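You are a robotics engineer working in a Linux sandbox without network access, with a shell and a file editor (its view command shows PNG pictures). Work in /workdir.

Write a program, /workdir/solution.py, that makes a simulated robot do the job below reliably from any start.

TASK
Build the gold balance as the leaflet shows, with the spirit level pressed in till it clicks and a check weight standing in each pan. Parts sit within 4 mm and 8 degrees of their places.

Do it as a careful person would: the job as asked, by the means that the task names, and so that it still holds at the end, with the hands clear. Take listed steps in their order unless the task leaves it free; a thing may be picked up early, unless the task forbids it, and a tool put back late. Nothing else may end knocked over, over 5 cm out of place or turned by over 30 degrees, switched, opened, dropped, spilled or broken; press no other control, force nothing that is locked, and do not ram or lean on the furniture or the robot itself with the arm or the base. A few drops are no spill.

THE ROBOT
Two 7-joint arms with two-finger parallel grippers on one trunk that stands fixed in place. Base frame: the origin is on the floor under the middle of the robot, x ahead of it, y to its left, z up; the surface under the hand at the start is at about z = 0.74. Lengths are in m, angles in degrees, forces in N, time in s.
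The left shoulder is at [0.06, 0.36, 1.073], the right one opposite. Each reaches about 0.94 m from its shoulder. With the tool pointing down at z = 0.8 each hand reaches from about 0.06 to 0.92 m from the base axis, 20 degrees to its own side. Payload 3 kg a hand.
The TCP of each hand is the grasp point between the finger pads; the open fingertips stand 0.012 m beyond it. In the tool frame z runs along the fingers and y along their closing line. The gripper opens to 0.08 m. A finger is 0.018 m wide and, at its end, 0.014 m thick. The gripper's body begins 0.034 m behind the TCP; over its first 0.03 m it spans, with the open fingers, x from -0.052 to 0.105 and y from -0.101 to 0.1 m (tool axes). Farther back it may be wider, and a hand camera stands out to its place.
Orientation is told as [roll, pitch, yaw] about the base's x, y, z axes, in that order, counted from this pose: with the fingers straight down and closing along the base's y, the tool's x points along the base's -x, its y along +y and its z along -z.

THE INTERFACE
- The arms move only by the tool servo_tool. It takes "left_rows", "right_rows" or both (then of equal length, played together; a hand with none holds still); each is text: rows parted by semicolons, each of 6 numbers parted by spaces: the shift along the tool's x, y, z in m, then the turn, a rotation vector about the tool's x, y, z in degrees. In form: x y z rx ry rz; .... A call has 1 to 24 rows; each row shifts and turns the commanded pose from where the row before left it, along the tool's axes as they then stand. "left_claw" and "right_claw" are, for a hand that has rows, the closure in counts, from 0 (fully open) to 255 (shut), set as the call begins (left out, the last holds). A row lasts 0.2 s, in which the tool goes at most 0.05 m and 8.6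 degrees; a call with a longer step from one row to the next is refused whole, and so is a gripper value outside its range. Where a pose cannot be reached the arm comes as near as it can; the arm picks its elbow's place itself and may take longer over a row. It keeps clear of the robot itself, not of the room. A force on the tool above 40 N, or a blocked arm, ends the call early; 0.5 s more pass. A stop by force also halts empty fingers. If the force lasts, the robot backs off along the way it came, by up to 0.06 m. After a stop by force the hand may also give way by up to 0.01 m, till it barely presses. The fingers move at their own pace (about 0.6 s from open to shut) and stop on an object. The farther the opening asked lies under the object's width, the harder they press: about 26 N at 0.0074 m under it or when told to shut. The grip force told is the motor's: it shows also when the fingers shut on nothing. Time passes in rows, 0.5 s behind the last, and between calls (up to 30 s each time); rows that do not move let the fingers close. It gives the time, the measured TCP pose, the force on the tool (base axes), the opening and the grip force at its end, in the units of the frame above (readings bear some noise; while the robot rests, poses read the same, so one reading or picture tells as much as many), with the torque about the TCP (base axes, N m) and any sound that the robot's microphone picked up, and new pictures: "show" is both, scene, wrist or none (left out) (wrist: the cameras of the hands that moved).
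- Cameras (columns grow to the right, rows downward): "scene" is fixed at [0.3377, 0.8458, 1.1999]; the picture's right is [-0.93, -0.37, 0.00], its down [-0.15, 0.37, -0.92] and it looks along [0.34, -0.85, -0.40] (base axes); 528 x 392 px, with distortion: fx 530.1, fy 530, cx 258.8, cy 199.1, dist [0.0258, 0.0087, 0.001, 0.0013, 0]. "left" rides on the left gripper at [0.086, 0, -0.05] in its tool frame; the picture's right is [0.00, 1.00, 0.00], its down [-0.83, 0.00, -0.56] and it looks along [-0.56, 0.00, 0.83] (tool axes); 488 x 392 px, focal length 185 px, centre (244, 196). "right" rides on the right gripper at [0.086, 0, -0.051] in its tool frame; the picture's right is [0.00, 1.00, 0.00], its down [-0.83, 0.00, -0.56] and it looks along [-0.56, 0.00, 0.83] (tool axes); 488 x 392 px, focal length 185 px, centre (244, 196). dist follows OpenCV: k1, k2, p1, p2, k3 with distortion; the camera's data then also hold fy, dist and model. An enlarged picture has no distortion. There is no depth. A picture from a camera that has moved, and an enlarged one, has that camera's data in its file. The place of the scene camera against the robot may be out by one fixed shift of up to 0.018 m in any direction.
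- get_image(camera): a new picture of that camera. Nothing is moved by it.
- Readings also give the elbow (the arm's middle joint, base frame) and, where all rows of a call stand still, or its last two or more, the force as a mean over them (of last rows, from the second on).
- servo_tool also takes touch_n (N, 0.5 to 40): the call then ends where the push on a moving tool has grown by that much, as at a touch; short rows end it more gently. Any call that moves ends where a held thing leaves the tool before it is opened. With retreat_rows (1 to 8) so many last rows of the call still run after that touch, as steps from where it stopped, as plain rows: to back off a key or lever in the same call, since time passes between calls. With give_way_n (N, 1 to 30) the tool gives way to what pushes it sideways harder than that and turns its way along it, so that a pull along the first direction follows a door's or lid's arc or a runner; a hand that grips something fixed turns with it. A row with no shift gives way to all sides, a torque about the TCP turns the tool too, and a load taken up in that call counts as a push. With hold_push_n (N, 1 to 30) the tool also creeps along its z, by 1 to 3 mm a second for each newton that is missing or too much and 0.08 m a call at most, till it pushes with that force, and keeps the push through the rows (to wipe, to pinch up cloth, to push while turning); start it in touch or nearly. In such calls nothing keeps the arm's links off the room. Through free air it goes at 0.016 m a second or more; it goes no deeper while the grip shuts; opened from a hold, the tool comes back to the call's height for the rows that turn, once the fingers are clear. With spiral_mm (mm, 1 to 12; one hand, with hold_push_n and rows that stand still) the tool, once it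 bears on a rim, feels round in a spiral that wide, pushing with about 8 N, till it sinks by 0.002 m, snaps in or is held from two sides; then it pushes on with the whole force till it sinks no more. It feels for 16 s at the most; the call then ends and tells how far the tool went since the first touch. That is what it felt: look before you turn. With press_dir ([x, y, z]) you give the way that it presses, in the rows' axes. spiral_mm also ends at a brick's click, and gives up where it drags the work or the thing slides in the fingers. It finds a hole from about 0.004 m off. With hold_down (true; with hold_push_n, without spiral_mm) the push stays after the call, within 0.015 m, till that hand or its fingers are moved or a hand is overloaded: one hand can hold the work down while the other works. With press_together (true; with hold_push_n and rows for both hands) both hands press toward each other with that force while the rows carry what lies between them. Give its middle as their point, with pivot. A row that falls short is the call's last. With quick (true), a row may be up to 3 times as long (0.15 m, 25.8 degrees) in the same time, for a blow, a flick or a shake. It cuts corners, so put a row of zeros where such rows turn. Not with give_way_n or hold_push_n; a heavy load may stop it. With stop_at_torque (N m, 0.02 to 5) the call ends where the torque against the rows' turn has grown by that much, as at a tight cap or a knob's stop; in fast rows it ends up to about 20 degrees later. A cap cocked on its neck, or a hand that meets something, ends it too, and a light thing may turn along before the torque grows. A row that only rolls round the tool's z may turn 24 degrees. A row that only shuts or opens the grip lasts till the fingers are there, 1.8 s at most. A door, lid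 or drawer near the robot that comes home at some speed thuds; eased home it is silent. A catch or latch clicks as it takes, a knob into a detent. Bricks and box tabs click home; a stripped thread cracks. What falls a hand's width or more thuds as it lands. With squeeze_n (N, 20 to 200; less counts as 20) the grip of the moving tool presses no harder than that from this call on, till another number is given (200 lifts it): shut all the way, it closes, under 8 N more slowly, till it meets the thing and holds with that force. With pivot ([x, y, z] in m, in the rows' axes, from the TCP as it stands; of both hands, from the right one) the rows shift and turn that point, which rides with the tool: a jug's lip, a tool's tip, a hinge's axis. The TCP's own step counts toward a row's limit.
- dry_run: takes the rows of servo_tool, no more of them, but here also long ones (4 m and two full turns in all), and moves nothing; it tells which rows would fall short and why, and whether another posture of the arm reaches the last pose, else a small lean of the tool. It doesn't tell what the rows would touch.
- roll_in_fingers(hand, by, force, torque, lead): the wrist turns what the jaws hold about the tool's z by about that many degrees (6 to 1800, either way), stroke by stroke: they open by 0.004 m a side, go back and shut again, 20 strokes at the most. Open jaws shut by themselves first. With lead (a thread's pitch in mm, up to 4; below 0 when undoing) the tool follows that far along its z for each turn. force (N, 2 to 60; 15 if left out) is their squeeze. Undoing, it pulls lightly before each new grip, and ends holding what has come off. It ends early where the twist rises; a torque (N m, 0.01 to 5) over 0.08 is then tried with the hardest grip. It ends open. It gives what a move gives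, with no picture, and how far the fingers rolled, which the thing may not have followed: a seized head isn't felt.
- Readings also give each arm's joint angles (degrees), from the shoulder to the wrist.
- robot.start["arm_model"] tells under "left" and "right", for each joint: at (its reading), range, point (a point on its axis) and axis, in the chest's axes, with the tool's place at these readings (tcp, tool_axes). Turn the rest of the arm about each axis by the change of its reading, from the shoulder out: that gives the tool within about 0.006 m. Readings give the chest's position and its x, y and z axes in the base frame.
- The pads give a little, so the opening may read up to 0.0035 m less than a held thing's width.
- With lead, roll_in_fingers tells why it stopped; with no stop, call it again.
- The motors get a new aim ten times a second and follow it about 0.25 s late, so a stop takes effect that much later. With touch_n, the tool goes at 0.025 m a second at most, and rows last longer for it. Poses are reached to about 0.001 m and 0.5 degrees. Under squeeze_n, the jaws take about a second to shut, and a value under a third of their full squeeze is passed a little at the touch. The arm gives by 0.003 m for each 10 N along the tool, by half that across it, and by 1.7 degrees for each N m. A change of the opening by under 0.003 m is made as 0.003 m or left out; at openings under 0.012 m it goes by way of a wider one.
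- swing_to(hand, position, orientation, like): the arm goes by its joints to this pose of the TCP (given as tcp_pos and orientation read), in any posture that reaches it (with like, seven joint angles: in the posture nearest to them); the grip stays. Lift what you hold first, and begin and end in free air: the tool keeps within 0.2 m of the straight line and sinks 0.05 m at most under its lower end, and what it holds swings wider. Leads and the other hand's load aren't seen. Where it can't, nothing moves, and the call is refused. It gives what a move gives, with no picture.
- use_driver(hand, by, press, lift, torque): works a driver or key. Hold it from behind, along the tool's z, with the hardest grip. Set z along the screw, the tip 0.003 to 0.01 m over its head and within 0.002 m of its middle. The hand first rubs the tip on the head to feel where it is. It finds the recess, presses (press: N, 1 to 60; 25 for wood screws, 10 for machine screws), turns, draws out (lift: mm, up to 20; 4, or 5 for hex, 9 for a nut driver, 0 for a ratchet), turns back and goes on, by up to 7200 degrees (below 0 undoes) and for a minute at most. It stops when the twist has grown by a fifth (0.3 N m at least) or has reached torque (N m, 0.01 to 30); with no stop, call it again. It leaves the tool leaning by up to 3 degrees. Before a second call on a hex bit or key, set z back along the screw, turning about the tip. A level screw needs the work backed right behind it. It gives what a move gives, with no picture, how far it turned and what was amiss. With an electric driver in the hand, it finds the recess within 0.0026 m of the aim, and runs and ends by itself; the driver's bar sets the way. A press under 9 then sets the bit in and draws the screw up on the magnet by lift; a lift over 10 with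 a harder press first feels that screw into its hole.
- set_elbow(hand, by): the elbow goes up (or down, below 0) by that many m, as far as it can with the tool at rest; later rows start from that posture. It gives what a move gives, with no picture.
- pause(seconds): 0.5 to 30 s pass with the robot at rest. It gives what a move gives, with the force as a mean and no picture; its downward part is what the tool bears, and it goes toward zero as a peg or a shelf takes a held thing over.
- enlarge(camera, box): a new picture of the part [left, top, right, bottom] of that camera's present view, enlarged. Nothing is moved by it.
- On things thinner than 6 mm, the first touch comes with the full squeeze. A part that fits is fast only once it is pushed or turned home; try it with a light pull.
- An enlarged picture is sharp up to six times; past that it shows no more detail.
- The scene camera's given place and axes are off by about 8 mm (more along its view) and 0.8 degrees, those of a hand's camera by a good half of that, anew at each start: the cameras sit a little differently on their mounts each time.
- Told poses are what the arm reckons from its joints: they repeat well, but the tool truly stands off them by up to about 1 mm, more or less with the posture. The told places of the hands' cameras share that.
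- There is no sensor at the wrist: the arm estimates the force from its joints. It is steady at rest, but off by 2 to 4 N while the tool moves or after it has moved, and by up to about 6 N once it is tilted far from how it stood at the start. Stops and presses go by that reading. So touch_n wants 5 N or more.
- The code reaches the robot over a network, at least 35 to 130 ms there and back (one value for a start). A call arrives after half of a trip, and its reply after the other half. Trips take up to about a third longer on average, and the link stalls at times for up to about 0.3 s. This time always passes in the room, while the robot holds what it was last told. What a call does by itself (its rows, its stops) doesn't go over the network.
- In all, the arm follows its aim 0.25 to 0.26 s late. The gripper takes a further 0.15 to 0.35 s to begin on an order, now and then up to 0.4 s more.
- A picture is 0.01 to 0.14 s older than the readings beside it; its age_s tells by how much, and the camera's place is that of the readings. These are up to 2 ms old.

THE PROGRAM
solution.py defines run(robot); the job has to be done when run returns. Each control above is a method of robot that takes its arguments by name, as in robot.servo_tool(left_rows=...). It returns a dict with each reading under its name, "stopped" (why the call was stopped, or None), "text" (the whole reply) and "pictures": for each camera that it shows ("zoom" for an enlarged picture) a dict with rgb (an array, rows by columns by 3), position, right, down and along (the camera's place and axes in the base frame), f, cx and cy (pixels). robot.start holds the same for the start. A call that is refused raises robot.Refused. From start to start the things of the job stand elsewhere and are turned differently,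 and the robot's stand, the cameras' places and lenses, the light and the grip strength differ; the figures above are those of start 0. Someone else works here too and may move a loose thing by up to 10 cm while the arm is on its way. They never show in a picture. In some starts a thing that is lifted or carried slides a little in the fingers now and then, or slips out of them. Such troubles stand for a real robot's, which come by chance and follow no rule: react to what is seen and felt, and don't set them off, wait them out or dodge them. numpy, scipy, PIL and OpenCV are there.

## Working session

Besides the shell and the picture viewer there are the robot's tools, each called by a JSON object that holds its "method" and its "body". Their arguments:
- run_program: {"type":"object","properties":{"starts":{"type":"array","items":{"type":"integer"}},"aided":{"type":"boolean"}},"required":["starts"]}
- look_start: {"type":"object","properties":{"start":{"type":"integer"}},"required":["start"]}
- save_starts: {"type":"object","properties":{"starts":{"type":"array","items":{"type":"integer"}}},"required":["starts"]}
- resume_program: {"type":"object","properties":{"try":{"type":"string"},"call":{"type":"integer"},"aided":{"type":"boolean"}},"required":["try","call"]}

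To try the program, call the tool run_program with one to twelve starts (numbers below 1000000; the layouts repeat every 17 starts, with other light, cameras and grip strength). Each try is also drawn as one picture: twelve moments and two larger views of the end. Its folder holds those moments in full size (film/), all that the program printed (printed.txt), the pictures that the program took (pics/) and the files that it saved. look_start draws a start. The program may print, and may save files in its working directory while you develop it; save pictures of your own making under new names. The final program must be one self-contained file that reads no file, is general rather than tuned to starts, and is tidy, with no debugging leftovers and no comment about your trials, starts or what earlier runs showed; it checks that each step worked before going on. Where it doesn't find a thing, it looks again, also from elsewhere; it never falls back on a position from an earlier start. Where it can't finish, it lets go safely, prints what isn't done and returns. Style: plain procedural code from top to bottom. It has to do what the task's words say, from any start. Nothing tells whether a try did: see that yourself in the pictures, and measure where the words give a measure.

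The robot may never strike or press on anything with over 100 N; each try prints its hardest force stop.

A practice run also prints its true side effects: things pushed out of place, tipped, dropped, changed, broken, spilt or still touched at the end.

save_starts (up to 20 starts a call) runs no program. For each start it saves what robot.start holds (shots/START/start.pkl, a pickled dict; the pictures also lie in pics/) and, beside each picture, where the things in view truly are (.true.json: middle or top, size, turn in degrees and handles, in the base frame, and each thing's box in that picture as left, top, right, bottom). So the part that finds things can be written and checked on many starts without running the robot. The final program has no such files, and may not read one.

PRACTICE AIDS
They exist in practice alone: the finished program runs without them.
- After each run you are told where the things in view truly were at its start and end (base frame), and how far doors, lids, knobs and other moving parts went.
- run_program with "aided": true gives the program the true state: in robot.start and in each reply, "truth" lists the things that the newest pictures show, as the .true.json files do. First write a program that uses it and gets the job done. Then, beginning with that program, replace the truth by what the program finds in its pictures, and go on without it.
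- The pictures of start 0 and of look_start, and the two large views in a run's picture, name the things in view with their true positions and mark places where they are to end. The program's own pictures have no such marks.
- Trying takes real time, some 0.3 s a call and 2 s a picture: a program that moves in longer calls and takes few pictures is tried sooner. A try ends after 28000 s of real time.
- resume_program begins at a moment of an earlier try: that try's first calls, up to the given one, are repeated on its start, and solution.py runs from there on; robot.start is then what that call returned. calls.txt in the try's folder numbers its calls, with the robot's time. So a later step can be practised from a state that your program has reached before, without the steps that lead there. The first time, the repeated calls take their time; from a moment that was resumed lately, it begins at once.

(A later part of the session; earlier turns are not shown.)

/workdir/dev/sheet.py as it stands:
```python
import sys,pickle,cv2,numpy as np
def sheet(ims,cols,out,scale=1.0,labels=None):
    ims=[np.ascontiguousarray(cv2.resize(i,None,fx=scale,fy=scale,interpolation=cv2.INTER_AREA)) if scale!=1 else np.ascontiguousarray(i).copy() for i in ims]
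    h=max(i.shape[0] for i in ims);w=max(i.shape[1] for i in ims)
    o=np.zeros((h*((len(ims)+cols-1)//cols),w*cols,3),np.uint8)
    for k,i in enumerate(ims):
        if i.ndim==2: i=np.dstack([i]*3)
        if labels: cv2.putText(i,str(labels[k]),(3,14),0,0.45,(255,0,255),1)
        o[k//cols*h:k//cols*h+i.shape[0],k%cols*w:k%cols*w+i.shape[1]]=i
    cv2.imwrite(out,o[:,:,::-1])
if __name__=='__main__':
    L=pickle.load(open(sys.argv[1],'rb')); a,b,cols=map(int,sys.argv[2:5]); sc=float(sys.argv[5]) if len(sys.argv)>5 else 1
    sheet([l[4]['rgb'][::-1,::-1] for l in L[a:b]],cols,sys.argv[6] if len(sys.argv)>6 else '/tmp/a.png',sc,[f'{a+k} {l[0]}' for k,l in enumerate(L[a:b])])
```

```bash
cd /workdir && cat src/40_calib.py src/50_move.py src/60_plan.py
```

```text
# ---------------------------------------------------------------- camera calibration

def vein_matches(views, base, height, search):
    """Pixel pairs of the same patches of marble in the first view and in each other view."""
    step, half = 0.4 * MM, 25
    x, y = np.meshgrid(np.arange(-75 * MM, 75 * MM, step), np.arange(-155 * MM, 155 * MM, step))
    grid = apply(base, np.dstack([x, y, 0 * x]))
    grid[..., 2] = height
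    flats = []
    for view in views:
        pixels = project(view, grid)
        grey = sample(cv2.cvtColor(view['rgb'], cv2.COLOR_RGB2GRAY).astype(np.float32), pixels)
        veins = cv2.GaussianBlur(grey, (0, 0), 1.2) - cv2.GaussianBlur(grey, (0, 0), 6)
        flats.append((np.tanh(veins / 8), in_picture(view, pixels), pixels))
    plain = (abs(x) < 48 * MM) & (abs(y) < 128 * MM) & flats[0][1]
    for hole_x, hole_y in [(0, 90 * MM), (0, -90 * MM), (0, 0), (-30 * MM, 0)]:
        plain &= np.hypot(x - hole_x, y - hole_y) > 13 * MM
    reach = int(search / step)
    matches = []
    for row, col in itertools.product(range(0, x.shape[0], 18), range(0, x.shape[1], 18)):
        patch = np.s_[row - half:row + half + 1, col - half:col + half + 1]
        if min(row, col) < half + reach or not plain[patch].all():
            continue
        window = np.s_[row - half - reach:row + half + reach + 1, col - half - reach:col + half + reach + 1]
        for index, (flat, shown, pixels) in enumerate(flats[1:], 1):
            likeness = cv2.matchTemplate(flat[window], flats[0][0][patch], cv2.TM_CCOEFF_NORMED)
            i, j = np.unravel_index(likeness.argmax(), likeness.shape)
            if likeness[i, j] < 0.65 or not (0 < i < likeness.shape[0] - 1 and 0 < j < likeness.shape[1] - 1):
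                continue
            r, c = row - reach + i, col - reach + j
            if shown[r - half:r + half + 1, c - half:c + half + 1].all():
                spot = [[[c + peak_shift(*likeness[i, j - 1:j + 2]), r + peak_shift(*likeness[i - 1:i + 2, j])]]]
                matches.append([index, *flats[0][2][row, col], *sample(pixels, np.array(spot))[0, 0]])
    return np.array(matches).reshape(-1, 5)


def peak_shift(before, peak, after):
    return 0.5 * (after - before) / np.maximum(2 * peak - before - after, 1e-9)


def solve_mount(views, base):
    """Sets the camera's mount so that the marble lies alike in all views; gives its height and the misfit."""
    hand = views[0]['hand']
    guess = np.r_[np.zeros(6), base[2, 3]]

    def misfits(values, matches):
        fix = nudge(values)
        gaps = [values[:6] / [50, 50, 50, 100, 100, 100]]
        first = on_level(views[0], matches[:, 1:3], values[6], views[0]['told'] @ fix)
        for index, view in enumerate(views):
            own = matches[:, 0] == index
            gaps.append((on_level(view, matches[own, 3:], values[6], view['told'] @ fix) - first[own])[:, :2].ravel())
        return np.concatenate(gaps) / MM

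    for search, scale in [(24 * MM, 1.0), (8 * MM, 0.4), (2.5 * MM, 0.3)]:
        MOUNT_FIX[hand] = nudge(guess)
        matches = vein_matches(views, base, guess[6], search)
        for loss in ('soft_l1', 'cauchy'):
            guess = least_squares(misfits, guess, args=(matches,), loss=loss, f_scale=scale, x_scale=0.01).x
    MOUNT_FIX[hand] = nudge(guess)
    used = (np.bincount(matches[:, 0].astype(int), minlength=len(views)) >= 4).sum()
    return guess[6], np.median(abs(misfits(guess, matches))) * MM if used >= 4 else np.inf


# ---------------------------------------------------------------- where a hand can be

def things(but=None):
    """All that stands on the table, as (kind, pose), but for one part."""
    parts = [part for part in LOOSE + list(SEATED.values()) if part is not but]
    return list(FIXTURES.items()) + [(part['kind'], part['pose']) for part in parts]


def tool_pose(hand):
    angles = Rotation.from_euler('xyz', READINGS[hand + '_orientation'], degrees=True)
    return pose(READINGS[hand + '_tcp_pos'] + ARM_FIX[hand], angles.as_matrix()) @ DOWN


def bearing(hand, positions):
    """The direction in which positions lie from the shoulder, in degrees."""
    ahead, left, _ = np.moveaxis(positions - SHOULDER[hand], -1, 0)
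    return np.degrees(np.arctan2(left, ahead))


def attitudes(hand, tools):
    """How tools lean from straight down (rotation vectors) and are twisted from the arm's bearing, in degrees."""
    pointing = tools[:, :3, 2]
    leans = unit(np.cross(-UP, pointing)) * np.degrees(np.arccos(np.clip(-pointing[:, 2:], -1, 1)))
    closing = Rotation.from_rotvec(-leans, degrees=True).apply(tools[:, :3, 1])
    twists = np.degrees(np.arctan2(-closing[:, 0], closing[:, 1])) - bearing(hand, tools[:, :3, 3])
    return leans, (twists + 135) % 360 - 135


def stances(hand, positions, leans, twists):
    """Tool poses from their positions and attitudes."""
    yaws = Rotation.from_rotvec(np.outer(twists + bearing(hand, positions), UP), degrees=True)
    tools = np.tile(np.eye(4), (len(positions), 1, 1))
    tools[:, :3, :3] = (Rotation.from_rotvec(leans, degrees=True) * yaws).as_matrix() @ DOWN[:3, :3]
    tools[:, :3, 3] = positions
    return tools


def strain(hand, tools):
    """What it costs the arm to take the poses: infinite beyond its reach or its wrist's range."""
    pointing = tools[:, :3, 2]
    flange = tools[:, :3, 3] - 0.207 * pointing - SHOULDER[hand]
    along = (flange * pointing).sum(1)
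    spare = 0.719 - np.hypot(along, norm(flange - along[:, None] * pointing, axis=1) - 0.088)
    leans, twists = attitudes(hand, tools)
    cost = (norm(leans, axis=1) / 30) ** 2 + 2 * ramp(spare, 0.05, 0.01) ** 2
    cost += 0.3 * abs(twists) / 90 + 2 * ramp(abs(twists - 45), 120, 155)
    return np.where((spare > 0.01) & (abs(twists - 45) < 155) & (norm(leans, axis=1) < 55), cost, np.inf)


def widened(heights, mm):
    return cv2.dilate(heights, cv2.getStructuringElement(cv2.MORPH_ELLIPSE, (2 * mm + 1, 2 * mm + 1)))


def finger_poses(opening):
    return [side @ pose((0, opening / 2, 0)) for side in (UPRIGHT, turn('z', 180))]


def finger_skin(opening):
    return np.vstack([apply(finger, SHAPES['finger']['skin']) for finger in finger_poses(opening)])


def sunk_by(tools, points, heights):
    """For each tool pose, how far the deepest of the points that ride with it lies under the height map."""
    depths = []
    for some in np.array_split(tools.astype(np.float32), len(tools) // 500 + 1):
        cloud = apply_each(some, points.astype(np.float32))
        depths.append((heights[cells_of(cloud)] - cloud[..., 2]).max(1))
    return np.concatenate(depths)


def raised(tools, heights):
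    lifted = tools.copy()
    lifted[..., 2, 3] += heights
    return lifted


# ---------------------------------------------------------------- moving

def between(hand, start, end, step=0.04, degrees=7.5):
    """Poses on the straight way to the end, twisting the way that the wrist's range allows."""
    leans, twists = attitudes(hand, np.array([start, end]))
    ends = np.c_[[start[:3, 3], end[:3, 3]], leans, twists]
    change = ends[1] - ends[0]
    turning = norm(change[3:6]) + abs(change[6] + np.diff(bearing(hand, ends[:, :3]))[0])
    count = int(max(norm(change[:3]) / step, turning / degrees)) + 1
    values = np.linspace(ends[0], ends[1], count + 1)[1:]
    return list(stances(hand, values[:, :3], values[:, 3:6], values[:, 6]))


def rows_along(poses):
    steps = [inv(start) @ end for start, end in zip(poses, poses[1:])]
    return ';'.join(' '.join(f'{value:.6f}' for value in [*step[:3, 3], *np.degrees(rotation_vector(step))]) for step in steps)


def move(robot, routes, settle=0, opening=None, **options):
    """Takes each hand along its route, a list of poses, then rests for some rows. Gives why it stopped, or None."""
    paths = {hand: [AIM[hand]] for hand in routes}
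    for hand, route in routes.items():
        for goal in route:
            paths[hand] += between(hand, paths[hand][-1], goal)
        if opening is not None:
            options[hand + '_claw'] = int(np.clip(round(255 * (1 - opening / 0.08)), 0, 255))
    length = max(map(len, paths.values())) + settle
    for first in range(0, length - 1, 24):
        rows = {hand + '_rows': rows_along((path + path[-1:] * length)[:length][first:first + 25]) for hand, path in paths.items()}
        READINGS.update(robot.servo_tool(**rows, **options))
        dev_call(rows, options)  #dev
        if READINGS['stopped']:
            break
    for hand, path in paths.items():
        miss = inv(path[-1]) @ tool_pose(hand)
        miss = np.r_[miss[:3, 3], rotation_vector(miss)]
        astray = READINGS['stopped'] or 'hold_push_n' in options or norm(miss[:3]) > 4 * MM or norm(miss[3:]) > 0.03
        AIM[hand] = path[-1] @ nudge(miss * (1 if astray else 0.25 if settle else 0))
    return READINGS['stopped']


def in_reach(robot, hand, route):
    """Whether the arm can go from where it is through these poses."""
    path = [AIM[hand]]
    for goal in route:
        path += between(hand, path[-1], goal, 0.3, 60)
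    try:
        return 'fall short' not in robot.dry_run(**{hand + '_rows': rows_along(path[:25])})['text']
    except robot.Refused:
        return False


def route_to(hand, start, goal, load=None, hold=None):
    """A way up, across and down, no higher than the hand and its load need to clear all that stands on the table."""
    points = np.r_[SHAPES['hand']['skin'], finger_skin(READINGS[hand + '_grip_width'])]
    if load is not None:
        points = np.r_[points, apply(hold, SHAPES[load['kind']]['skin'])]
    tools = np.array([start] + between(hand, start, goal, 0.01, 4))
    height = (tools[:, 2, 3] + sunk_by(tools, points, widened(height_map(things(load)), 14))).max() + 18 * MM
    return [raised(tool, max(0, height - tool[2, 3])) for tool in (start, goal)] + [goal]


def parking_pose(hand):
    return stances(hand, np.array([[0.42, 0.42 * SIDE[hand], table_height() + 0.29]]), np.zeros((1, 3)), np.zeros(1))[0]


def travel(robot, hand, goal, load=None, hold=None, settle=3, opening=None):
    """Takes a hand to a pose, with the other hand out of the way. Gives whether it got there."""
    other = HANDS[1 - HANDS.index(hand)]
    if norm(AIM[other][:3, 3] - parking_pose(other)[:3, 3]) > 0.02:
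        move(robot, {other: route_to(other, AIM[other], parking_pose(other))})
    stopped = move(robot, {hand: route_to(hand, AIM[hand], goal, load, hold)}, settle, opening)
    return not stopped and norm(tool_pose(hand)[:3, 3] - goal[:3, 3]) < 5 * MM


# ---------------------------------------------------------------- looking

def enlarged(robot, hand, centre, half):
    """A view of the part of the hand camera's picture about a pixel, half being half its width."""
    size = np.array(LENS[hand]['rgb'].shape[1::-1])
    half = np.clip(half, size[0] / 12 + 1, size[0] / 2) * size / size[0]
    centre = np.clip(centre, half, size - half)
    reply = robot.enlarge(camera=hand, box=[int(round(edge)) for edge in (*(centre - half), *(centre + half))])
    fingers = [('finger', tool_pose(hand) @ finger) for finger in finger_poses(READINGS[hand + '_grip_width'])]
    return dev_view(make_view(hand, reply['pictures']['zoom']) | {'own hand': fingers}, reply)  #dev
    return make_view(hand, reply['pictures']['zoom']) | {'own hand': fingers}


def view_of(robot, hand, point, span):
    """A view from where the hand is, that shows about that far to each side of a point."""
    camera = tool_pose(hand) @ LENS[hand]['mount'] @ MOUNT_FIX[hand]
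    return enlarged(robot, hand, project(LENS[hand], point, camera), LENS[hand]['f'] * span / apply(inv(camera), point)[2])


def viewpoint(hand, point, twist, heights, lean=0, roll=0):
    """A free pose with about that attitude from which the hand looks at a point, and its cost."""
    choices = np.array(list(itertools.product((0, 8, 16, 24, 32), (-40, -20, 0, 20, 40))))
    ahead = unit((point - SHOULDER[hand]) * [1, 1, 0])
    leans = (lean + choices[:, :1]) * np.cross(ahead, UP) + roll * ahead
    tools = stances(hand, np.tile(point, (len(choices), 1)), leans, twist + choices[:, 1]) @ pose((0, 0, -85 * MM))
    lifts = np.maximum(sunk_by(tools, np.r_[SHAPES['hand']['skin'], finger_skin(0.08)], heights) + 20 * MM, 0)
    tools = raised(tools, lifts)
    costs = strain(hand, tools) + lifts / 0.04 + (choices[:, 1] / 25) ** 2
    return tools[costs.argmin()], costs.min()


def look_at(robot, kind, where, twists, hand=None):
    """Close views of a part from several sides, by the hand that has the best view unless one is named."""
    point, heights = apply(where, SHAPES[kind]['middle']), widened(height_map(things()), 14)
    stands = {hand: [viewpoint(hand, point, twist, heights) for twist in twists] for hand in HANDS}
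    hand = hand or min(HANDS, key=lambda hand: sum(min(cost, 99) for _, cost in stands[hand]) - SIDE[hand] * point[1])
    if attitudes(hand, AIM[hand][None])[1][0] > np.mean(twists):
        stands[hand].reverse()
    views = []
    for tool, cost in stands[hand]:
        if np.isfinite(cost):
            travel(robot, hand, tool, opening=0.08)
            views.append(view_of(robot, hand, point, max(48 * MM, 0.55 * max(SHAPES[kind]['size']) + 20 * MM)))
    return views


def survey(robot, number):
    """Wide views of the whole table, by both hands at once; each number looks from other places."""
    move(robot, {hand: route_to(hand, AIM[hand], parking_pose(hand)) for hand in HANDS}, opening=0.08)
    aside = 0.035 * np.array([np.sin(2.4 * number), np.sin(1.7 * number)])
    views = []
    for row, (ahead, lean) in enumerate([(0.5, 0), (0.645, 0), (0.79, 10)]):
        for step in range(4)[::-1 if row % 2 else 1]:
            spots = dict(left=0.47 - 0.135 * step, right=-0.065 - 0.135 * step)
            move(robot, {hand: [pose((ahead - abs(aside[0]), y + aside[1] * (abs(y) < 0.4), table_height() + 0.26)) @ turn('y', -lean) @ DOWN]
                         for hand, y in spots.items()}, settle=3)
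            views += [enlarged(robot, hand, LENS[hand]['centre'] * [1, 0.6], 122) for hand in HANDS]
    return views


# ---------------------------------------------------------------- planning how to move a part

def spins_of(kind):
    """The turns about its axis that leave a part as it was."""
    return np.array([turn('z', angle) for angle in np.arange(0, 360, 22.5 if SHAPES[kind]['round'] else 180 if kind == 'beam' else 360)])


def grips_of(kind, where, closing, low, high):
    """Tool poses in the part's frame, with the middle of the pads on the area from low to high."""
    level = np.degrees(np.arctan2(-where[2, 1], -where[2, 0])) if SHAPES[kind]['round'] else 90 * (closing == 'x')
    spins = np.arange(0, 360, 22.5 if SHAPES[kind]['round'] else 180) + level
    turns = np.array([turn('z', spin) @ turn('y', angle) @ DOWN for spin in spins for angle in np.arange(0, 360, 7.5)])
    turns = turns[(where @ turns)[:, 2, 2] < -0.57]
    inset = np.minimum(7 * MM, (high - low) / 2)
    return np.array([pose(point) @ one @ pose((0, 0, -3 * MM)) for point in grid(low + inset, high - inset, 10 * MM)
                     for one in turns]).reshape(-1, 4, 4)


def purchase(grips, low, high):
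    """How long a stretch of the area from low to high lies between the pads."""
    x, _, z = np.moveaxis(apply_each(inv(grips), grid(low, high, 1 * MM)), 2, 0)
    inside = (abs(x) < 8.5 * MM) & (z > -5 * MM) & (z < 11.7 * MM)
    return np.hypot(*[np.where(inside, along, -1).max(1) - np.where(inside, along, 1).min(1) for along in (x, z)]) * inside.any(1)


def drawn_back(grips, wheres, by):
    """The grips, moved between the pads so that the tool comes up by that much."""
    tools = wheres @ grips
    upward = tools[:, 2, :3] * [1, 0, 1]
    moved = grips.copy()
    moved[:, :3, 3] += np.einsum('nij,nj->ni', grips[:, :3, :3], upward) * (np.maximum(by, 0) / (upward ** 2).sum(1))[:, None]
    return moved


def obstacle_maps(part):
    """Height maps without the part, widened by the room that the fingers and the hand need, and would like."""
    heights = height_map(things(part))
    return {room: widened(heights, room) for room in (0, 2, 6, 9, 18)}


def lift_needed(tools, width, maps, own):
    """How far tools must rise for the hand to clear the maps and own, the part's map, with the fingers shut or open."""
    fingers = np.r_[finger_skin(width), finger_skin(opening_for(width))]
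    return np.maximum(sunk_by(tools, fingers, maps[2]) + 1.5 * MM, sunk_by(tools, SHAPES['hand']['skin'], np.maximum(maps[9], own)) + 4 * MM)


def crowding(tools, width, maps):
    """What it costs to come near other things."""
    return (ramp(sunk_by(tools, finger_skin(opening_for(width)), maps[6]), -1 * MM, 5 * MM)
            + ramp(sunk_by(tools, SHAPES['hand']['skin'], maps[18]), -12 * MM, 10 * MM))


def opening_for(width):
    return max(width + 10 * MM, 15 * MM)


def plans_for(kind, where, goal, maps):
    """Ways to take a part from where it is to the goal in one grip, cheapest first."""
    plans = []
    goals = goal @ spins_of(kind)
    own, own_there = (widened(height_map([(kind, place)]), 9) for place in (where, goal))
    for hand, (number, (closing, width, low, high)) in itertools.product(HANDS, enumerate(GRIPS[kind])):
        width, low, high = width * MM, np.array(low) * MM, np.array(high) * MM
        grips = grips_of(kind, where, closing, low, high)
        grips = grips[np.isfinite(strain(hand, where @ grips))] if len(grips) else grips
        if not len(grips):
            continue
        grips = drawn_back(grips, where, lift_needed(where @ grips, width, maps, own))
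        costs = strain(hand, where @ grips) + crowding(where @ grips, width, maps)
        usable = purchase(grips, low, high) > 3.5 * MM
        grips, costs = np.repeat(grips[usable], len(goals), 0), np.repeat(costs[usable], len(goals))
        ends = np.tile(goals, (usable.sum(), 1, 1))
        if not len(grips):
            continue
        costs = costs + 1.5 * strain(hand, ends @ grips)
        best = np.argsort(costs)[:min(4000, np.isfinite(costs).sum())]
        if not len(best):
            continue
        grips, ends, costs = grips[best], ends[best], costs[best]
        grips = drawn_back(grips, ends, lift_needed(ends @ grips, width, maps, own_there))
        held = purchase(grips, low, high)
        clear = (held > 3.5 * MM) & (lift_needed(where @ grips, width, maps, own) < 0.5 * MM)
        lever = norm(grips[:, :3, 3] - SHAPES[kind]['middle'], axis=1)
        costs += crowding(ends @ grips, width, maps) + 3 * ramp(held, 12 * MM, 3 * MM) ** 2 + lever / 0.04 + 2 * (kind == 'plate') * number
        plans += [dict(hand=hand, grip=grips[i], width=width, goal=ends[i], cost=costs[i]) for i in np.flatnonzero(clear)]
    return sorted(plans, key=lambda plan: plan['cost'])


def first_in_reach(robot, where, plans):
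    """The cheapest plan that the arm can follow; one like a plan that it can't isn't tried."""
    refused = []
    for plan in plans:
        pick, place = where @ plan['grip'], plan['goal'] @ plan['grip']
        if any(hand == plan['hand'] and max(abs(pick - a).max(), abs(place - b).max()) < 0.3 for hand, a, b in refused):
            continue
        if in_reach(robot, plan['hand'], [raised(pick, 0.08), pick, raised(pick, 0.08), raised(place, 0.05), place]):
            return plan
        refused.append((plan['hand'], pick, place))
        if len(refused) == 12:
            break
    return None


def free_spots(part, heights, near, radius):
    """Level spots on the board and on the marble with that much room around them, nearest to a point first."""
    board = FIXTURES['board']
    spots = apply(board, grid((-0.175, -0.33, 0), (0.035, 0.33, 0), 15 * MM))
    spots[:, 2] = heights[cells_of(spots)]
    room = int(radius / MM)
    level = (widened(heights, room) + widened(-heights, room))[cells_of(spots)] < 0.5 * MM
    level &= np.minimum(abs(spots[:, 2] - board[2, 3]), abs(spots[:, 2] - board[2, 3] - BOARD_TOP * MM)) < 2 * MM
    for _, parent, place, _ in SEATS.values():
        level &= (parent != 'base') | (norm((spots - apply(board, np.array(place) * MM))[:, :2], axis=1) > radius + 10 * MM)
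    chosen = []
    for spot in sorted(spots[level], key=lambda spot: norm(spot - near)):
        if all(norm(spot - other) > 50 * MM for other in chosen):
            chosen.append(spot)
    return chosen


def stopovers(part, seat, heights):
    """Poses in which a part can be left to be gripped anew, each with its depth: upright ones, then lying ones."""
    kind, board = part['kind'], FIXTURES['board']
    near = np.array([min(seat[0, 3] - 0.12, 0.6), 0.5 * (seat[1, 3] + part['pose'][1, 3]) / 2, seat[2, 3]])
    empty = [place for place in in_holders(kind) if heights[cells_of(place[:3, 3])] < place[2, 3] + HOLDERS[kind][1] * MM + 3 * MM]
    upright, lying = [], []
    if kind not in ('carrier', 'pointer', 'plate'):
        spots = free_spots(part, heights, near, norm(SHAPES[kind]['size'][:2]) / 2 + 5 * MM)
        spots = spots[:3] + [spot for spot in spots[3:] if spot[2] > board[2, 3] - 5 * MM][:3]
        upright = [(pose(spot, board[:3, :3]), 0) for spot in spots]
    upright += [(place, HOLDERS[kind][1] * MM) for place in empty]
    rests = [rest for rest in RESTS[kind] if abs(rest[2, 2]) < 0.5][:3 if kind == 'pillar' else 1]
    for spot in free_spots(part, heights, near, max(SHAPES[kind]['size']) / 2 + 12 * MM)[:3] if rests else []:
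        for rest, heading in itertools.product(rests, (90, -90, 135, -135, 180, 45, -45)):
            yaw = heading - np.degrees(np.arctan2(rest[1, 2], rest[0, 2]))
            lying.append((set_down(kind, poses_at(kind, spot[None], [rest], [yaw]), heights)[0], 0))
    return upright, lying


def next_move(robot, part, seat, depth, direct):
    """A plan that takes the part to its seat, or else to a stopover from which it can get there; or None."""
    kind, where, maps = part['kind'], part['pose'], obstacle_maps(part)
    if kind == 'collar' and where[2, 2] < 0:
        where = part['pose'] = end_for_end(kind, where)
    plan = first_in_reach(robot, where, plans_for(kind, where, seat, maps)) if direct else None
    if plan:
        return dict(plan, depth=depth, final=True)
    upright, lying = stopovers(part, seat, maps[0])
    onward = [stop for stop in upright if plans_for(kind, stop[0], seat, maps)]
    for stop, stop_depth in onward + lying:
        plans = plans_for(kind, where, stop, maps)
        goals = [seat] + [other for other, _ in onward if stop[2, 2] < 0.9]
        if plans and any(first_in_reach(robot, stop, plans_for(kind, stop, goal, maps)) for goal in goals):
            plan = first_in_reach(robot, where, plans)
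            if plan:
                return dict(plan, depth=stop_depth, final=False)
    return None
```

```bash
cd /workdir && cat src/70_work.py dev/hooks.py dev/load.py dev/t11.py dev/build.py; ls runs
```

```text
# ---------------------------------------------------------------- finding the job

def calibrate(robot, hand, wide_views):
    """Finds how the hand's camera sits, from views of the marble. Gives where that hand sees the base, or None."""
    base = FIXTURES['base']
    point = apply(base, np.array([-10, 45 * SIDE[hand], 0]) * MM)
    over_parts = np.full(MAP_SIZE, table_height() + 0.1, np.float32)
    views = [view for view in wide_views if view['hand'] == hand and in_picture(view, project(view, point))]
    for extra in (0, 12):
        for twist, lean, roll in [(-70, 12, 0), (-75, 0, 0), (0, 0, -16), (0, 22, 0), (0, 0, 16), (85, 0, 0), (0, 0, 0)]:
            tool, cost = viewpoint(hand, point, twist + extra, over_parts, lean, roll)
            if np.isfinite(cost) and travel(robot, hand, tool, settle=4):
                views.insert(0, view_of(robot, hand, point, 75 * MM))
        height, misfit = solve_mount(views, base)
        guess = raised(base, height - base[2, 3])
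        seen, quality = fit('base', guess, views, slack=(8, 8, 0.05, 0.01, 0.01, 2), reaches=(8, 4, 2, 1, 0.6))
        dev_note('calib', hand, height, misfit, quality, MOUNT_FIX[hand], seen, len(views))  #dev
        if misfit < 0.4 * MM and quality > 0.25:
            return seen
    return None


def find_loose_parts(views, ruled_out=()):
    """Finds the leaflet and all parts that are still to be set in."""
    maps = [search_maps(view) for view in views]
    FIXTURES['leaflet'] = find_leaflet(maps)[0]
    for kind, where in [('leaflet', FIXTURES['leaflet'])] + [(part['kind'], part['pose']) for part in SEATED.values()]:
        explain_away(maps, kind, where)
    kinds = [SEATS[name][0] for name in SEATS if name not in SEATED]
    found = find_parts(kinds, maps, height_map(FIXTURES.items()), (0.36, 0.97, -0.55, 0.55), ruled_out)
    LOOSE[:] = [dict(kind=kind, pose=where) for kind, where, _ in found]
    dev_found(found)  #dev


def find_job(robot):
    """Finds the board and the base, calibrates both cameras there, and finds the parts. Gives whether it could."""
    for hand in HANDS:
        AIM[hand] = tool_pose(hand)
        LENS[hand] = make_view(hand, robot.start['pictures'][hand])
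        LENS[hand]['mount'] = inv(AIM[hand]) @ LENS[hand]['told']
    for number in range(3):
        views = survey(robot, number)
        board = find_board(views)
        if board is not None:
            break
    else:
        return False
    FIXTURES.update(base=board, board=board)
    left, right = (calibrate(robot, hand, views) for hand in HANDS)
    if left is None or right is None:
        return False
    FIXTURES['base'] = left @ nudge(np.r_[(inv(left) @ right)[:3, 3], rotation_vector(inv(left) @ right)] / 2)
    for hand, seen in zip(HANDS, (left, right)):
        ARM_FIX[hand] = FIXTURES['base'][:3, 3] - seen[:3, 3]
        AIM[hand] = shifted(AIM[hand], ARM_FIX[hand])
    FIXTURES['board'] = fit('board', FIXTURES['base'], views, slack=(1, 1, 0.01, 0.01, 0.01, 0.3))[0]
    find_loose_parts(views)
    return True


def locate(robot, part):
    """Looks at a loose part closely and notes what and where it is. Gives whether it is there."""
    guess = part['kind'], part['pose']
    views = look_at(robot, *guess, (-60, 0, 60), part.get('hand'))
    if not views:
        return False
    kind, where, merit = best_fit([guess], views, close_maps(views, guess[1][:3, 3]), things(part))
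    if merit < 0.5 or 'hand' not in part:
        kind, where, merit = identify(next(group for group in LOOK_ALIKES if kind in group), guess, views, things(part))
    dev_located(guess, kind, where, merit, views)  #dev
    if merit > 0.35:
        part.update(kind=kind, pose=where)
    return merit > 0.35


# ---------------------------------------------------------------- handling a part

def holds(hand, width):
    return max(width - 5 * MM, -1 * MM) < READINGS[hand + '_grip_width'] < width + 2 * MM


def let_go(robot, hand, width, rise):
    move(robot, {hand: []}, settle=2, opening=opening_for(width))
    move(robot, {hand: [raised(AIM[hand], rise)]})


def pick_up(robot, part, plan):
    """Takes the part in the planned grip. Gives its pose in the tool's frame, or None if it wasn't got."""
    hand, kind, grip, width = plan['hand'], part['kind'], plan['grip'], plan['width']
    tool = part['pose'] @ grip
    rise = sunk_by(tool[None], finger_skin(width), widened(height_map([(kind, part['pose'])]), 10))[0] + 20 * MM
    if not travel(robot, hand, raised(tool, rise), opening=opening_for(width)):
        return None
    span = max(40 * MM, 0.5 * max(SHAPES[kind]['size']) + 15 * MM)
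    view = view_of(robot, hand, apply(part['pose'], SHAPES[kind]['middle']), span)
    where, quality = fit(kind, part['pose'], [view], things(part), (0.7, 0.7, 0.2, 0.5, 0.5, 0.5), reaches=(1.5, 1, 0.6))
    dev_note('pregrasp', kind, quality, (where - part['pose'])[:3, 3] / MM)  #dev
    if quality < 0.25:
        return None
    part['pose'], tool = where, where @ grip
    move(robot, {hand: [tool]}, settle=2, touch_n=8)
    if tool_pose(hand)[2, 3] > tool[2, 3] + 3 * MM:
        move(robot, {hand: [raised(tool, rise)]})
        return None
    move(robot, {hand: []}, settle=2, opening=0)
    miss = inv(tool_pose(hand)) @ tool
    dev_note('grasped', READINGS[hand + '_grip_width'], width, miss[:3, 3] / MM, np.degrees(rotation_vector(miss)))  #dev
    if not holds(hand, width):
        let_go(robot, hand, max(width, READINGS[hand + '_grip_width']), rise)
        return None
    return nudge(np.r_[miss[:3, 3] * [1, 0, 1], rotation_vector(miss) * [0, 1, 0]]) @ inv(grip)


def seen_in_hand(kind, view, tool, hold):
    """The held part's pose in the tool's frame as the view shows it, and how well it shows."""
    where, quality = fit(kind, tool @ hold, [view], (), (0.7, 0.3, 0.5, 0.5, 1.5, 0.5), tool, (1.5, 1, 0.6))
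    slid, better = fit(kind, tool @ hold, [view], (), (4, 0.3, 6, 0.5, 12, 0.5), tool, (6, 4, 2.5, 1.5, 1, 0.6))
    dev_hand(kind, tool, hold, where, quality, slid, better)  #dev
    return (inv(tool) @ slid, better) if better > quality + 0.08 else (inv(tool) @ where, quality)


def seen_shift(part, parent, view, held):
    """How far the view shows the thing that the part goes on from where it was thought to be."""
    kind, where = ('base', FIXTURES['base']) if parent == 'base' else (SEATED[parent]['kind'], SEATED[parent]['pose'])
    cover = [(other, place) for other, place in things(part) if place is not where] + [(part['kind'], held)]
    slack = (1, 1, 0.05, 0.05, 0.05, 0.2) if kind != 'beam' else (0.7, 0.7, 0.1, 2, 0.1, 0.5)
    seen, quality = fit(kind, where, [view], cover, slack, reaches=(2, 1.2, 0.7))
    dev_note('parent', kind, quality, (seen - where)[:3, 3] / MM, np.degrees(rotation_vector(seen @ inv(where))))  #dev
    return seen @ inv(where) if quality > 0.25 else np.eye(4)


def lower_into(robot, hand, tool, depth):
    """Lowers the held part till it sits, feeling for the hole if it bears on the rim."""
    above = raised(tool, depth + 3 * MM)
    move(robot, {hand: [above]}, settle=2, touch_n=8)
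    lag = np.clip((above - tool_pose(hand))[:3, 3] - (above - AIM[hand])[:3, 3], -1 * MM, 1 * MM) * [1, 1, 0]
    move(robot, {hand: [shifted(raised(tool, depth + 1.5 * MM), lag), shifted(raised(tool, -5 * MM), lag)]}, settle=1, touch_n=6)
    dev_note('lowered', lag / MM, (tool_pose(hand) - tool)[:3, 3] / MM, READINGS[hand + '_ft_force'])  #dev
    if depth and tool_pose(hand)[2, 3] > tool[2, 3] + max(2.5 * MM, depth - 5 * MM):
        move(robot, {hand: []}, settle=2, hold_push_n=9, spiral_mm=4, press_dir=(-AIM[hand][2, :3]).tolist())
        dev_note('spiral', (tool_pose(hand) - tool)[:3, 3] / MM, READINGS[hand + '_ft_force'])  #dev


def put_down(robot, part, plan, hold, parent):
    """Carries the held part to the plan's goal and lets go of it there. Gives whether it got there in the hand."""
    hand, kind, goal, depth = plan['hand'], part['kind'], plan['goal'], plan['depth']
    travel(robot, hand, raised(goal @ inv(hold), depth + 14 * MM), part, hold)
    if not holds(hand, plan['width']):
        return False
    tool = tool_pose(hand)
    middle = apply(tool @ hold, SHAPES[kind]['middle'])
    view = view_of(robot, hand, middle - 15 * MM * UP, max(45 * MM, 0.5 * max(SHAPES[kind]['size']) + 25 * MM))
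    hold, quality = seen_in_hand(kind, view, tool, hold)
    if parent:
        goal = pose(apply(seen_shift(part, parent, view, tool @ hold), goal[:3, 3]), goal[:3, :3])
    lower_into(robot, hand, goal @ inv(hold), depth)
    part.update(pose=tool_pose(hand) @ hold, hand=hand)
    let_go(robot, hand, plan['width'], 20 * MM)
    return True


def press_home(robot, part):
    """Presses the level down with the shut fingertips till it clicks. Gives whether it did."""
    top = apply(part['pose'], SHAPES['level']['size'] * UP)
    hand, heights = max(HANDS, key=lambda hand: SIDE[hand] * top[1]), widened(height_map(things(part)), 12)
    twists = np.arange(-90, 91, 15)
    tools = stances(hand, np.tile(top + 12.3 * MM * UP, (len(twists), 1)), np.zeros((len(twists), 3)), twists)
    tool = tools[np.argmin(strain(hand, tools) + 20 * ramp(sunk_by(tools, SHAPES['hand']['skin'], heights), -0.015, 0.01))]
    travel(robot, hand, raised(tool, 10 * MM), settle=4, opening=0)
    for force in (20, 28, 36):
        move(robot, {hand: [raised(tool, -25 * MM)]}, touch_n=force)
        dev_note('pressed', force, (tool_pose(hand) - tool)[:3, 3] / MM)  #dev
        clicked = 'click' in READINGS['text']
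        move(robot, {hand: [raised(tool, 4 * MM)]})
        if clicked:
            break
    move(robot, {hand: [raised(tool, 30 * MM)]})
    return clicked


# ---------------------------------------------------------------- the steps

def seat_pose(name):
    _, parent, place, _ = SEATS[name]
    under = FIXTURES['base'] if parent == 'base' else SEATED[parent]['pose']
    return pose(apply(under, np.array(place) * MM), FIXTURES['base'][:3, :3])


def off_seat(part, name):
    """How far a part is from a seat: sideways, upward, and in degrees."""
    seat, middle = seat_pose(name), SHAPES[part['kind']]['middle']
    poses = [part['pose']] + [end_for_end('collar', part['pose'])] * (part['kind'] == 'collar')
    turned = min(np.degrees(norm(rotation_vector(inv(seat) @ where @ spin))) if not SHAPES[part['kind']]['round'] else
                 degrees_between(where[:3, 2], UP) for where in poses for spin in spins_of(part['kind']))
    gap = apply(part['pose'], middle) - apply(seat, middle)
    return norm(gap[:2]), gap[2], turned


def set_in(robot, name):
    """Does one step: finds its part, brings it to its seat and sees that it sits. Gives whether it does."""
    kind, parent, _, depth = SEATS[name]
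    part, ruled_out, surveys, misses, clicked = None, [], 0, 0, kind != 'level'
    for _ in range(14):
        if part is None:
            part = min((one for one in LOOSE if one['kind'] == kind), default=None,
                       key=lambda one: norm(one['pose'][:3, 3] - seat_pose(name)[:3, 3]) - SEATS[name][2][1] * 0.02 * one['pose'][1, 3])
        if part is None or not locate(robot, part):
            if part is not None and 'hand' not in part and surveys:
                ruled_out.append(apply(part['pose'], SHAPES[kind]['middle']))
            part, surveys = None, surveys + 1
            if surveys > 4:
                break
            find_loose_parts(survey(robot, surveys), ruled_out)
            continue
        if part['kind'] != kind:
            part = None
            continue
        aside, above, turned = off_seat(part, name)
        dev_note('off seat', name, aside / MM, above / MM, turned)  #dev
        if not clicked and aside < 2.5 * MM and above < 5 * MM and turned < 10:
            clicked = press_home(robot, part)
            continue
        if aside < 2.5 * MM and abs(above) < 6 * MM and turned < 6:
            settled(part, name)
            return True
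        plan = next_move(robot, part, seat_pose(name), depth * MM, misses % 3 != 2)
        dev_plan(part, plan)  #dev
        if plan is None:
            if misses % 3 != 2:
                break
            misses += 1
            continue
        hold = pick_up(robot, part, plan)
        if hold is not None and not put_down(robot, part, plan, hold, parent if plan['final'] else None):
            LOOSE[:] = [one for one in LOOSE if one['kind'] != kind]
            part = None
        misses += 1
    return False


def settled(part, name):
    """Notes a part as seated, with its axes the way of its seat's."""
    seat = seat_pose(name)
    if part['kind'] == 'collar' and part['pose'][2, 2] < 0:
        part['pose'] = end_for_end('collar', part['pose'])
    part['pose'] = max(part['pose'] @ spins_of(part['kind']), key=lambda where: where[:3, 1] @ seat[:3, 1])
    LOOSE[:] = [one for one in LOOSE if one is not part]
    SEATED[name] = part


def run(robot):
    READINGS.update(robot.start)
    if find_job(robot):
        for name in SEATS:
            dev_note('STEP', name, READINGS['t'])  #dev
            if not set_in(robot, name):
                break
    move(robot, {hand: route_to(hand, AIM[hand], parking_pose(hand)) for hand in HANDS}, opening=0.08)
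    undone = [name for name in SEATS if name not in SEATED]
    print('Not set in: ' + ', '.join(undone) + '.' if undone else 'The balance is built.')


# ================= development only
import pickle, time, traceback
DEV = dict(views=[], truth={}, t0=time.time(), log=[], start=None)
NAMES={'balance pillar':'pillar','gold balance beam':'beam','index plate':'plate','red pointer':'pointer','guide post':'post','trim collar':'collar','pan carrier':'carrier','brass pan':'pan','check weight':'weight','spirit level':'level','balance base':'base'}
def _f(v):
    if isinstance(v,np.ndarray) and v.shape==(4,4): return '<%s %s>'%(_f(v[:3,3]*1000),_f(np.degrees(rotation_vector(v))))
    if isinstance(v,(np.ndarray,list,tuple)): return '['+' '.join(_f(x) for x in v)+']'
    if isinstance(v,(float,np.floating)): return ('%.4f' if abs(v)<0.1 and False else '%.2f' if abs(v)<3 else '%.1f')%v
    return str(v)
def dev_note(*a):
    DEV['log'].append(' '.join(_f(x) for x in a))
def dev_view(view, reply):
    v={k:x for k,x in view.items()}; v['rgb']=cv2.imencode('.jpg',view['rgb'],[cv2.IMWRITE_JPEG_QUALITY,97,cv2.IMWRITE_JPEG_SAMPLING_FACTOR,cv2.IMWRITE_JPEG_SAMPLING_FACTOR_444])[1]
    v['truth']=reply.get('truth'); v['tool']=tool_pose(view['hand']); v['things']=things(); v['width']=READINGS[view['hand']+'_grip_width']
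    DEV['last']=reply.get('truth') or []
    view['n']=len(DEV['views']); DEV['views'].append(v); return view
def _true(kind,where):
    c=apply(where,SHAPES[kind]['middle']); T=[t for t in DEV.get('last',[]) if NAMES.get(t['name'])==kind]
    if not T: return ''
    t=min(T,key=lambda t:norm(c-t['centre'])); return 'err%s tilt %.0f/%s'%(_f((c-t['centre'])*1000),degrees_between(where[:3,2],UP),t['tilt'])
def dev_call(rows,options):
    r=READINGS; extra=[l for l in r['text'].split('\n') if l.split(':')[0] not in KEYS]
    if r['stopped'] or extra:
        dev_note('  call',{k:v for k,v in options.items() if k!='press_dir'},'|',' / '.join(extra)[:330])
KEYS={'t','chest position','chest axes','stopped_'}|{h+'_'+k for h in HANDS for k in ['tcp_pos','orientation','ft_force','moment','grip_width','gripper_force','joint angles','elbow']}
def dev_found(found):
    dev_note('found@%d'%len(DEV['views']),' '.join('%s%.0f(%.0f,%.0f,t%.0f)'%(k[:3],s*100,*apply(p,SHAPES[k]['middle'])[:2]*1000,degrees_between(p[:3,2],UP)) for k,p,s in found))
def dev_located(guess,kind,where,merit,views):
    DEV['views'][views[-1]['n']]['located']=(guess,kind,where,merit,[v['n'] for v in views])
    dev_note('located@%d'%views[0]['n'],views[0]['hand'],guess[0],kind,merit,apply(where,SHAPES[kind]['middle'])*1000,_true(kind,where))
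def dev_hand(kind,tool,hold,where,quality,slid,better):
    DEV['views'][-1]['inhand']=(kind,tool,hold,where,slid)
    m=SHAPES[kind]['middle']
    def d(w): return _f(np.r_[(apply(inv(tool)@w,m)-apply(hold,m))*1000,np.degrees(rotation_vector(inv(tool)@w@inv(hold)))[1]])
    dev_note('inhand@%d'%(len(DEV['views'])-1),quality,d(where),'slid',better,d(slid),'prior',_true(kind,tool@hold),'fit',_true(kind,where))
def dev_plan(part,plan):
    if plan is None: return dev_note('NO PLAN',part['kind'],part['pose'])
    def a(t):
        l,w=attitudes(plan['hand'],t[None]); return 'lean%.0f tw%.0f'%(norm(l),w[0])
    dev_note('plan',plan['hand'],'final' if plan['final'] else 'STOPOVER '+_f(plan['goal']),plan['cost'],'w',plan['width']*1000,'grip',plan['grip'][:3,3]*1000,a(part['pose']@plan['grip']),'->',a(plan['goal']@plan['grip']))
_run=run
def run(robot):
    try: _run(robot)
    except Exception: dev_note(traceback.format_exc()); print(traceback.format_exc()[-300:])
    dev_note('END',READINGS['t'],'real',time.time()-DEV['t0'],'cpu',time.process_time())
    open('log.txt','w').write('\n'.join(DEV['log']))
    pickle.dump(dict(views=DEV['views'],fix=MOUNT_FIX,arm=ARM_FIX,fixtures=FIXTURES,seated=SEATED,loose=LOOSE,lens={h:{k:v for k,v in LENS[h].items() if k!='rgb'} for h in LENS}),open('dev.pkl','wb'))
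import glob,pickle,sys,os,time,json
sys.path.insert(0,'/workdir/dev')
from sheet import sheet
for _f in sorted(glob.glob('/workdir/src/*.py')): exec(compile(open(_f).read(),_f,'exec'))
exec(open('/workdir/dev/hooks.py').read())
np.set_printoptions(precision=2,suppress=True,linewidth=200)
def truth(s):
    seen={}
    for c in ['scene','left','right']:
        for t in json.load(open(f'/workdir/shots/{s%17}/pics/000_{c}.true.json'))['things']: seen[(t['name'],tuple(t['centre']))]=t
    return list(seen.values())
def true_base(s):
    return pose(np.array([t for t in truth(s) if t['name']=='red pointer'][0]['centre'])*[1,1,0]+[0.075,-0.26,0.773])
NAMES={'balance pillar':'pillar','gold balance beam':'beam','index plate':'plate','red pointer':'pointer','guide post':'post','trim collar':'collar','pan carrier':'carrier','brass pan':'pan','check weight':'weight','spirit level':'level'}
def draw(view,things,scale=1,col=(255,0,255)):
    im=cv2.resize(view['rgb'],None,fx=scale,fy=scale,interpolation=cv2.INTER_CUBIC)
    for kind,T in things:
        p,t,b=outline(SHAPES[kind],apply(inv(T),camera_of(view)[:3,3]))
        for (u,v),k in zip((project(view,apply(T,p))+0.5)*scale-0.5,b):
            if abs(u)<5000 and abs(v)<5000: cv2.circle(im,(int(u*16),int(v*16)),14,col if k else (0,255,255),-1,cv2.LINE_AA,4)
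    return im
def at_middle(kind,c,R=np.eye(4)):
    return pose(c)@R@pose(-SHAPES[kind]['middle'])
def calib_from(L,s):
    for h in HANDS:
        V=[make_view(h,l[4]) for l in L if l[0]=='calib' and l[1]==h]
        MOUNT_FIX[h]=np.eye(4)
        W=[make_view(h,l[4]) for l in L if l[0]=='survey' and l[1]==h]
        W=[v for v in W if in_picture(v,project(v,apply(true_base(s),np.array([[0,0.05 if h=='left' else -0.05,0]]))))[0]]
        z,m,g,M,res=solve_mount([V[2]]+V[:2]+V[3:]+W,true_base(s))
        idx=np.sort(M[:,0]); print(s,h,round(z*1000,2),round(m*1000,3),g[:3]*1000,np.degrees(g[3:6]),np.array([norm(np.median(res[idx==i],0)) for i in np.unique(idx)]))
def load_run(s,fix=True):
    L=pickle.load(open(glob.glob(f'/workdir/runs/00[78]_start{s}/log.pkl')[0],'rb'))
    F=pickle.load(open('/workdir/dev/fixes.pkl','rb'))[s]
    for h in HANDS: MOUNT_FIX[h]=F[h] if fix else np.eye(4)
    return L
STARTS=[0,1,2,3,5,6,7,10,12,13,14,15,16]
exec(open('/workdir/dev/load.py').read())
class Fake:
    Refused=ValueError
    def dry_run(self,**k): return dict(text='ok')
GUESS={}
for s in (map(int,sys.argv[1:]) if len(sys.argv)>1 else STARTS):
    L=load_run(s); B=true_base(s); FIXTURES.clear(); FIXTURES.update(base=B,board=B); SEATED.clear(); DEV['log'].clear()
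    t=time.time(); find_loose_parts([make_view(l[1],l[4]) for l in L if l[0]=='survey']); dev_note('time',time.time()-t)
    for h in HANDS: AIM[h]=parking_pose(h)
    for p in LOOSE:
        if abs(p['pose'][2,2])>0.93: p['pose']=squared_up(p['kind'],p['pose'])
    for name in SEATS:
        kind=SEATS[name][0]; part=max([p for p in LOOSE if p['kind']==kind],key=lambda p:p['pose'][1,3])
        for i in range(3):
            t=time.time(); plan=next_move(Fake(),part,seat_pose(name),0.01,True); dev_plan(part,plan); DEV['log'][-1]=f'{name:14s} {time.time()-t:.1f}s '+DEV['log'][-1]
            if plan is None: break
            part['pose']=plan['goal']
            if plan['final']: break
        part['pose']=seat_pose(name); settled(part,name)
    print('== start',s); print('\n'.join(DEV['log']),flush=True)
import glob,sys,re
src=''.join(open(f).read() for f in sorted(glob.glob('/workdir/src/*.py')))
if 'final' in sys.argv:
    src=''.join(l for l in src.splitlines(True) if not l.rstrip().endswith('#dev')).rstrip()+'\n'
else:
    src=src+open('/workdir/dev/hooks.py').read()
open('/workdir/solution.py','w').write(src); compile(src,'solution.py','exec'); print(len(src.splitlines()),'lines')
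002_start0
003_start0
004_start0
005_start0
005_start3
005_start5
006_start0
007_start0
008_start1
008_start10
008_start12
008_start13
008_start14
008_start15
008_start16
008_start2
008_start3
008_start5
008_start6
008_start7
```

View /workdir/start0/pics/000_scene.png

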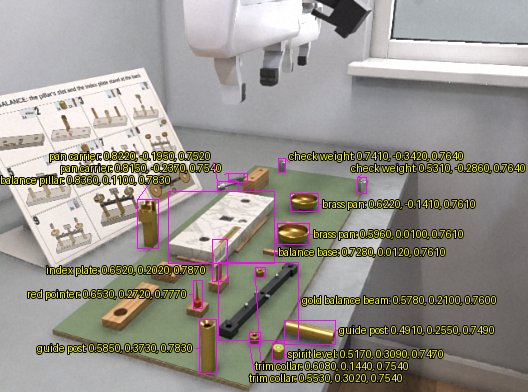

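```bash
cd /workdir && ls runs/00[2-6]_start0 runs/002_start0/pics | head -80; python - <<'E'
import json
d=json.load(open('shots/0/pics/000_scene.true.json'))
for t in d['things']: print({k:v for k,v in t.items() if k!='box'})
print({k:v for k,v in d.items() if k!='things'})
E
```

```text
runs/002_start0:
calls.txt
film
film.png
pics
printed.txt
solution.py

runs/002_start0/pics:
000_left.json
000_left.png
000_right.json
000_right.png
000_scene.json
000_scene.png
001_zoom.json
001_zoom.png
002_zoom.json
002_zoom.png
003_zoom.json
003_zoom.png
004_zoom.json
004_zoom.png
005_zoom.json
005_zoom.png
006_zoom.json
006_zoom.png
007_zoom.json
007_zoom.png
008_zoom.json
008_zoom.png
009_zoom.json
009_zoom.png
010_zoom.json
010_zoom.png

runs/003_start0:
calls.txt
film
film.png
log.pkl
pics
printed.txt
solution.py

runs/004_start0:
calls.txt
film
film.png
log.pkl
pics
printed.txt
solution.py

runs/005_start0:
calls.txt
film
film.png
log.pkl
pics
printed.txt
solution.py

runs/006_start0:
calls.txt
film
film.png
log.pkl
pics
printed.txt
solution.py
{'name': 'balance pillar', 'centre': [0.836, 0.11, 0.783], 'size': [0.021, 0.036, 0.086], 'yaw': 9.0, 'tilt': 0, 'foot_top_z': [0.74, 0.826]}
{'name': 'gold balance beam', 'centre': [0.578, 0.21, 0.76], 'size': [0.204, 0.025, 0.022], 'yaw': -98.0, 'tilt': 0, 'foot_top_z': [0.749, 0.771]}
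{'name': 'index plate', 'centre': [0.652, 0.202, 0.787], 'size': [0.046, 0.003, 0.072], 'yaw': -90.0, 'tilt': 2, 'foot_top_z': [0.751, 0.823]}
{'name': 'red pointer', 'centre': [0.653, 0.272, 0.777], 'size': [0.012, 0.012, 0.05], 'yaw': -90.0, 'tilt': 0, 'foot_top_z': [0.752, 0.802]}
{'name': 'guide post', 'centre': [0.491, 0.255, 0.749], 'size': [0.018, 0.018, 0.067], 'yaw': -89.0, 'tilt': 90, 'foot_top_z': [0.738, 0.759]}
{'name': 'trim collar', 'centre': [0.608, 0.144, 0.754], 'size': [0.015, 0.015, 0.01], 'yaw': -74.0, 'tilt': 0, 'foot_top_z': [0.749, 0.759]}
{'name': 'pan carrier', 'centre': [0.815, -0.237, 0.754], 'size': [0.018, 0.018, 0.05], 'yaw': 155.0, 'tilt': 69, 'foot_top_z': [0.735, 0.773]}
{'name': 'brass pan', 'centre': [0.622, -0.141, 0.761], 'size': [0.058, 0.058, 0.023], 'yaw': -90.0, 'tilt': 0, 'foot_top_z': [0.749, 0.772]}
{'name': 'check weight', 'centre': [0.531, -0.286, 0.764], 'size': [0.018, 0.018, 0.031], 'yaw': 17.0, 'tilt': 0, 'foot_top_z': [0.749, 0.78]}
{'name': 'guide post', 'centre': [0.585, 0.373, 0.783], 'size': [0.018, 0.018, 0.067], 'yaw': -132.0, 'tilt': 0, 'foot_top_z': [0.749, 0.816]}
{'name': 'trim collar', 'centre': [0.553, 0.302, 0.754], 'size': [0.015, 0.015, 0.01], 'yaw': 2.0, 'tilt': 0, 'foot_top_z': [0.749, 0.759]}
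{'name': 'pan carrier', 'centre': [0.822, -0.195, 0.752], 'size': [0.018, 0.018, 0.05], 'yaw': 71.0, 'tilt': 99, 'foot_top_z': [0.738, 0.765]}
{'name': 'brass pan', 'centre': [0.596, 0.01, 0.761], 'size': [0.058, 0.058, 0.023], 'yaw': 40.0, 'tilt': 0, 'foot_top_z': [0.749, 0.772]}
{'name': 'check weight', 'centre': [0.741, -0.342, 0.764], 'size': [0.018, 0.018, 0.031], 'yaw': 21.0, 'tilt': 0, 'foot_top_z': [0.749, 0.78]}
{'name': 'spirit level', 'centre': [0.517, 0.309, 0.747], 'size': [0.016, 0.016, 0.015], 'yaw': -174.0, 'tilt': 0, 'foot_top_z': [0.74, 0.755]}
{'name': 'balance base', 'centre': [0.728, 0.012, 0.761], 'size': [0.26, 0.1, 0.024], 'yaw': -90.0, 'tilt': 0, 'foot_top_z': [0.749, 0.773]}
{'time_s': 0.0}
```

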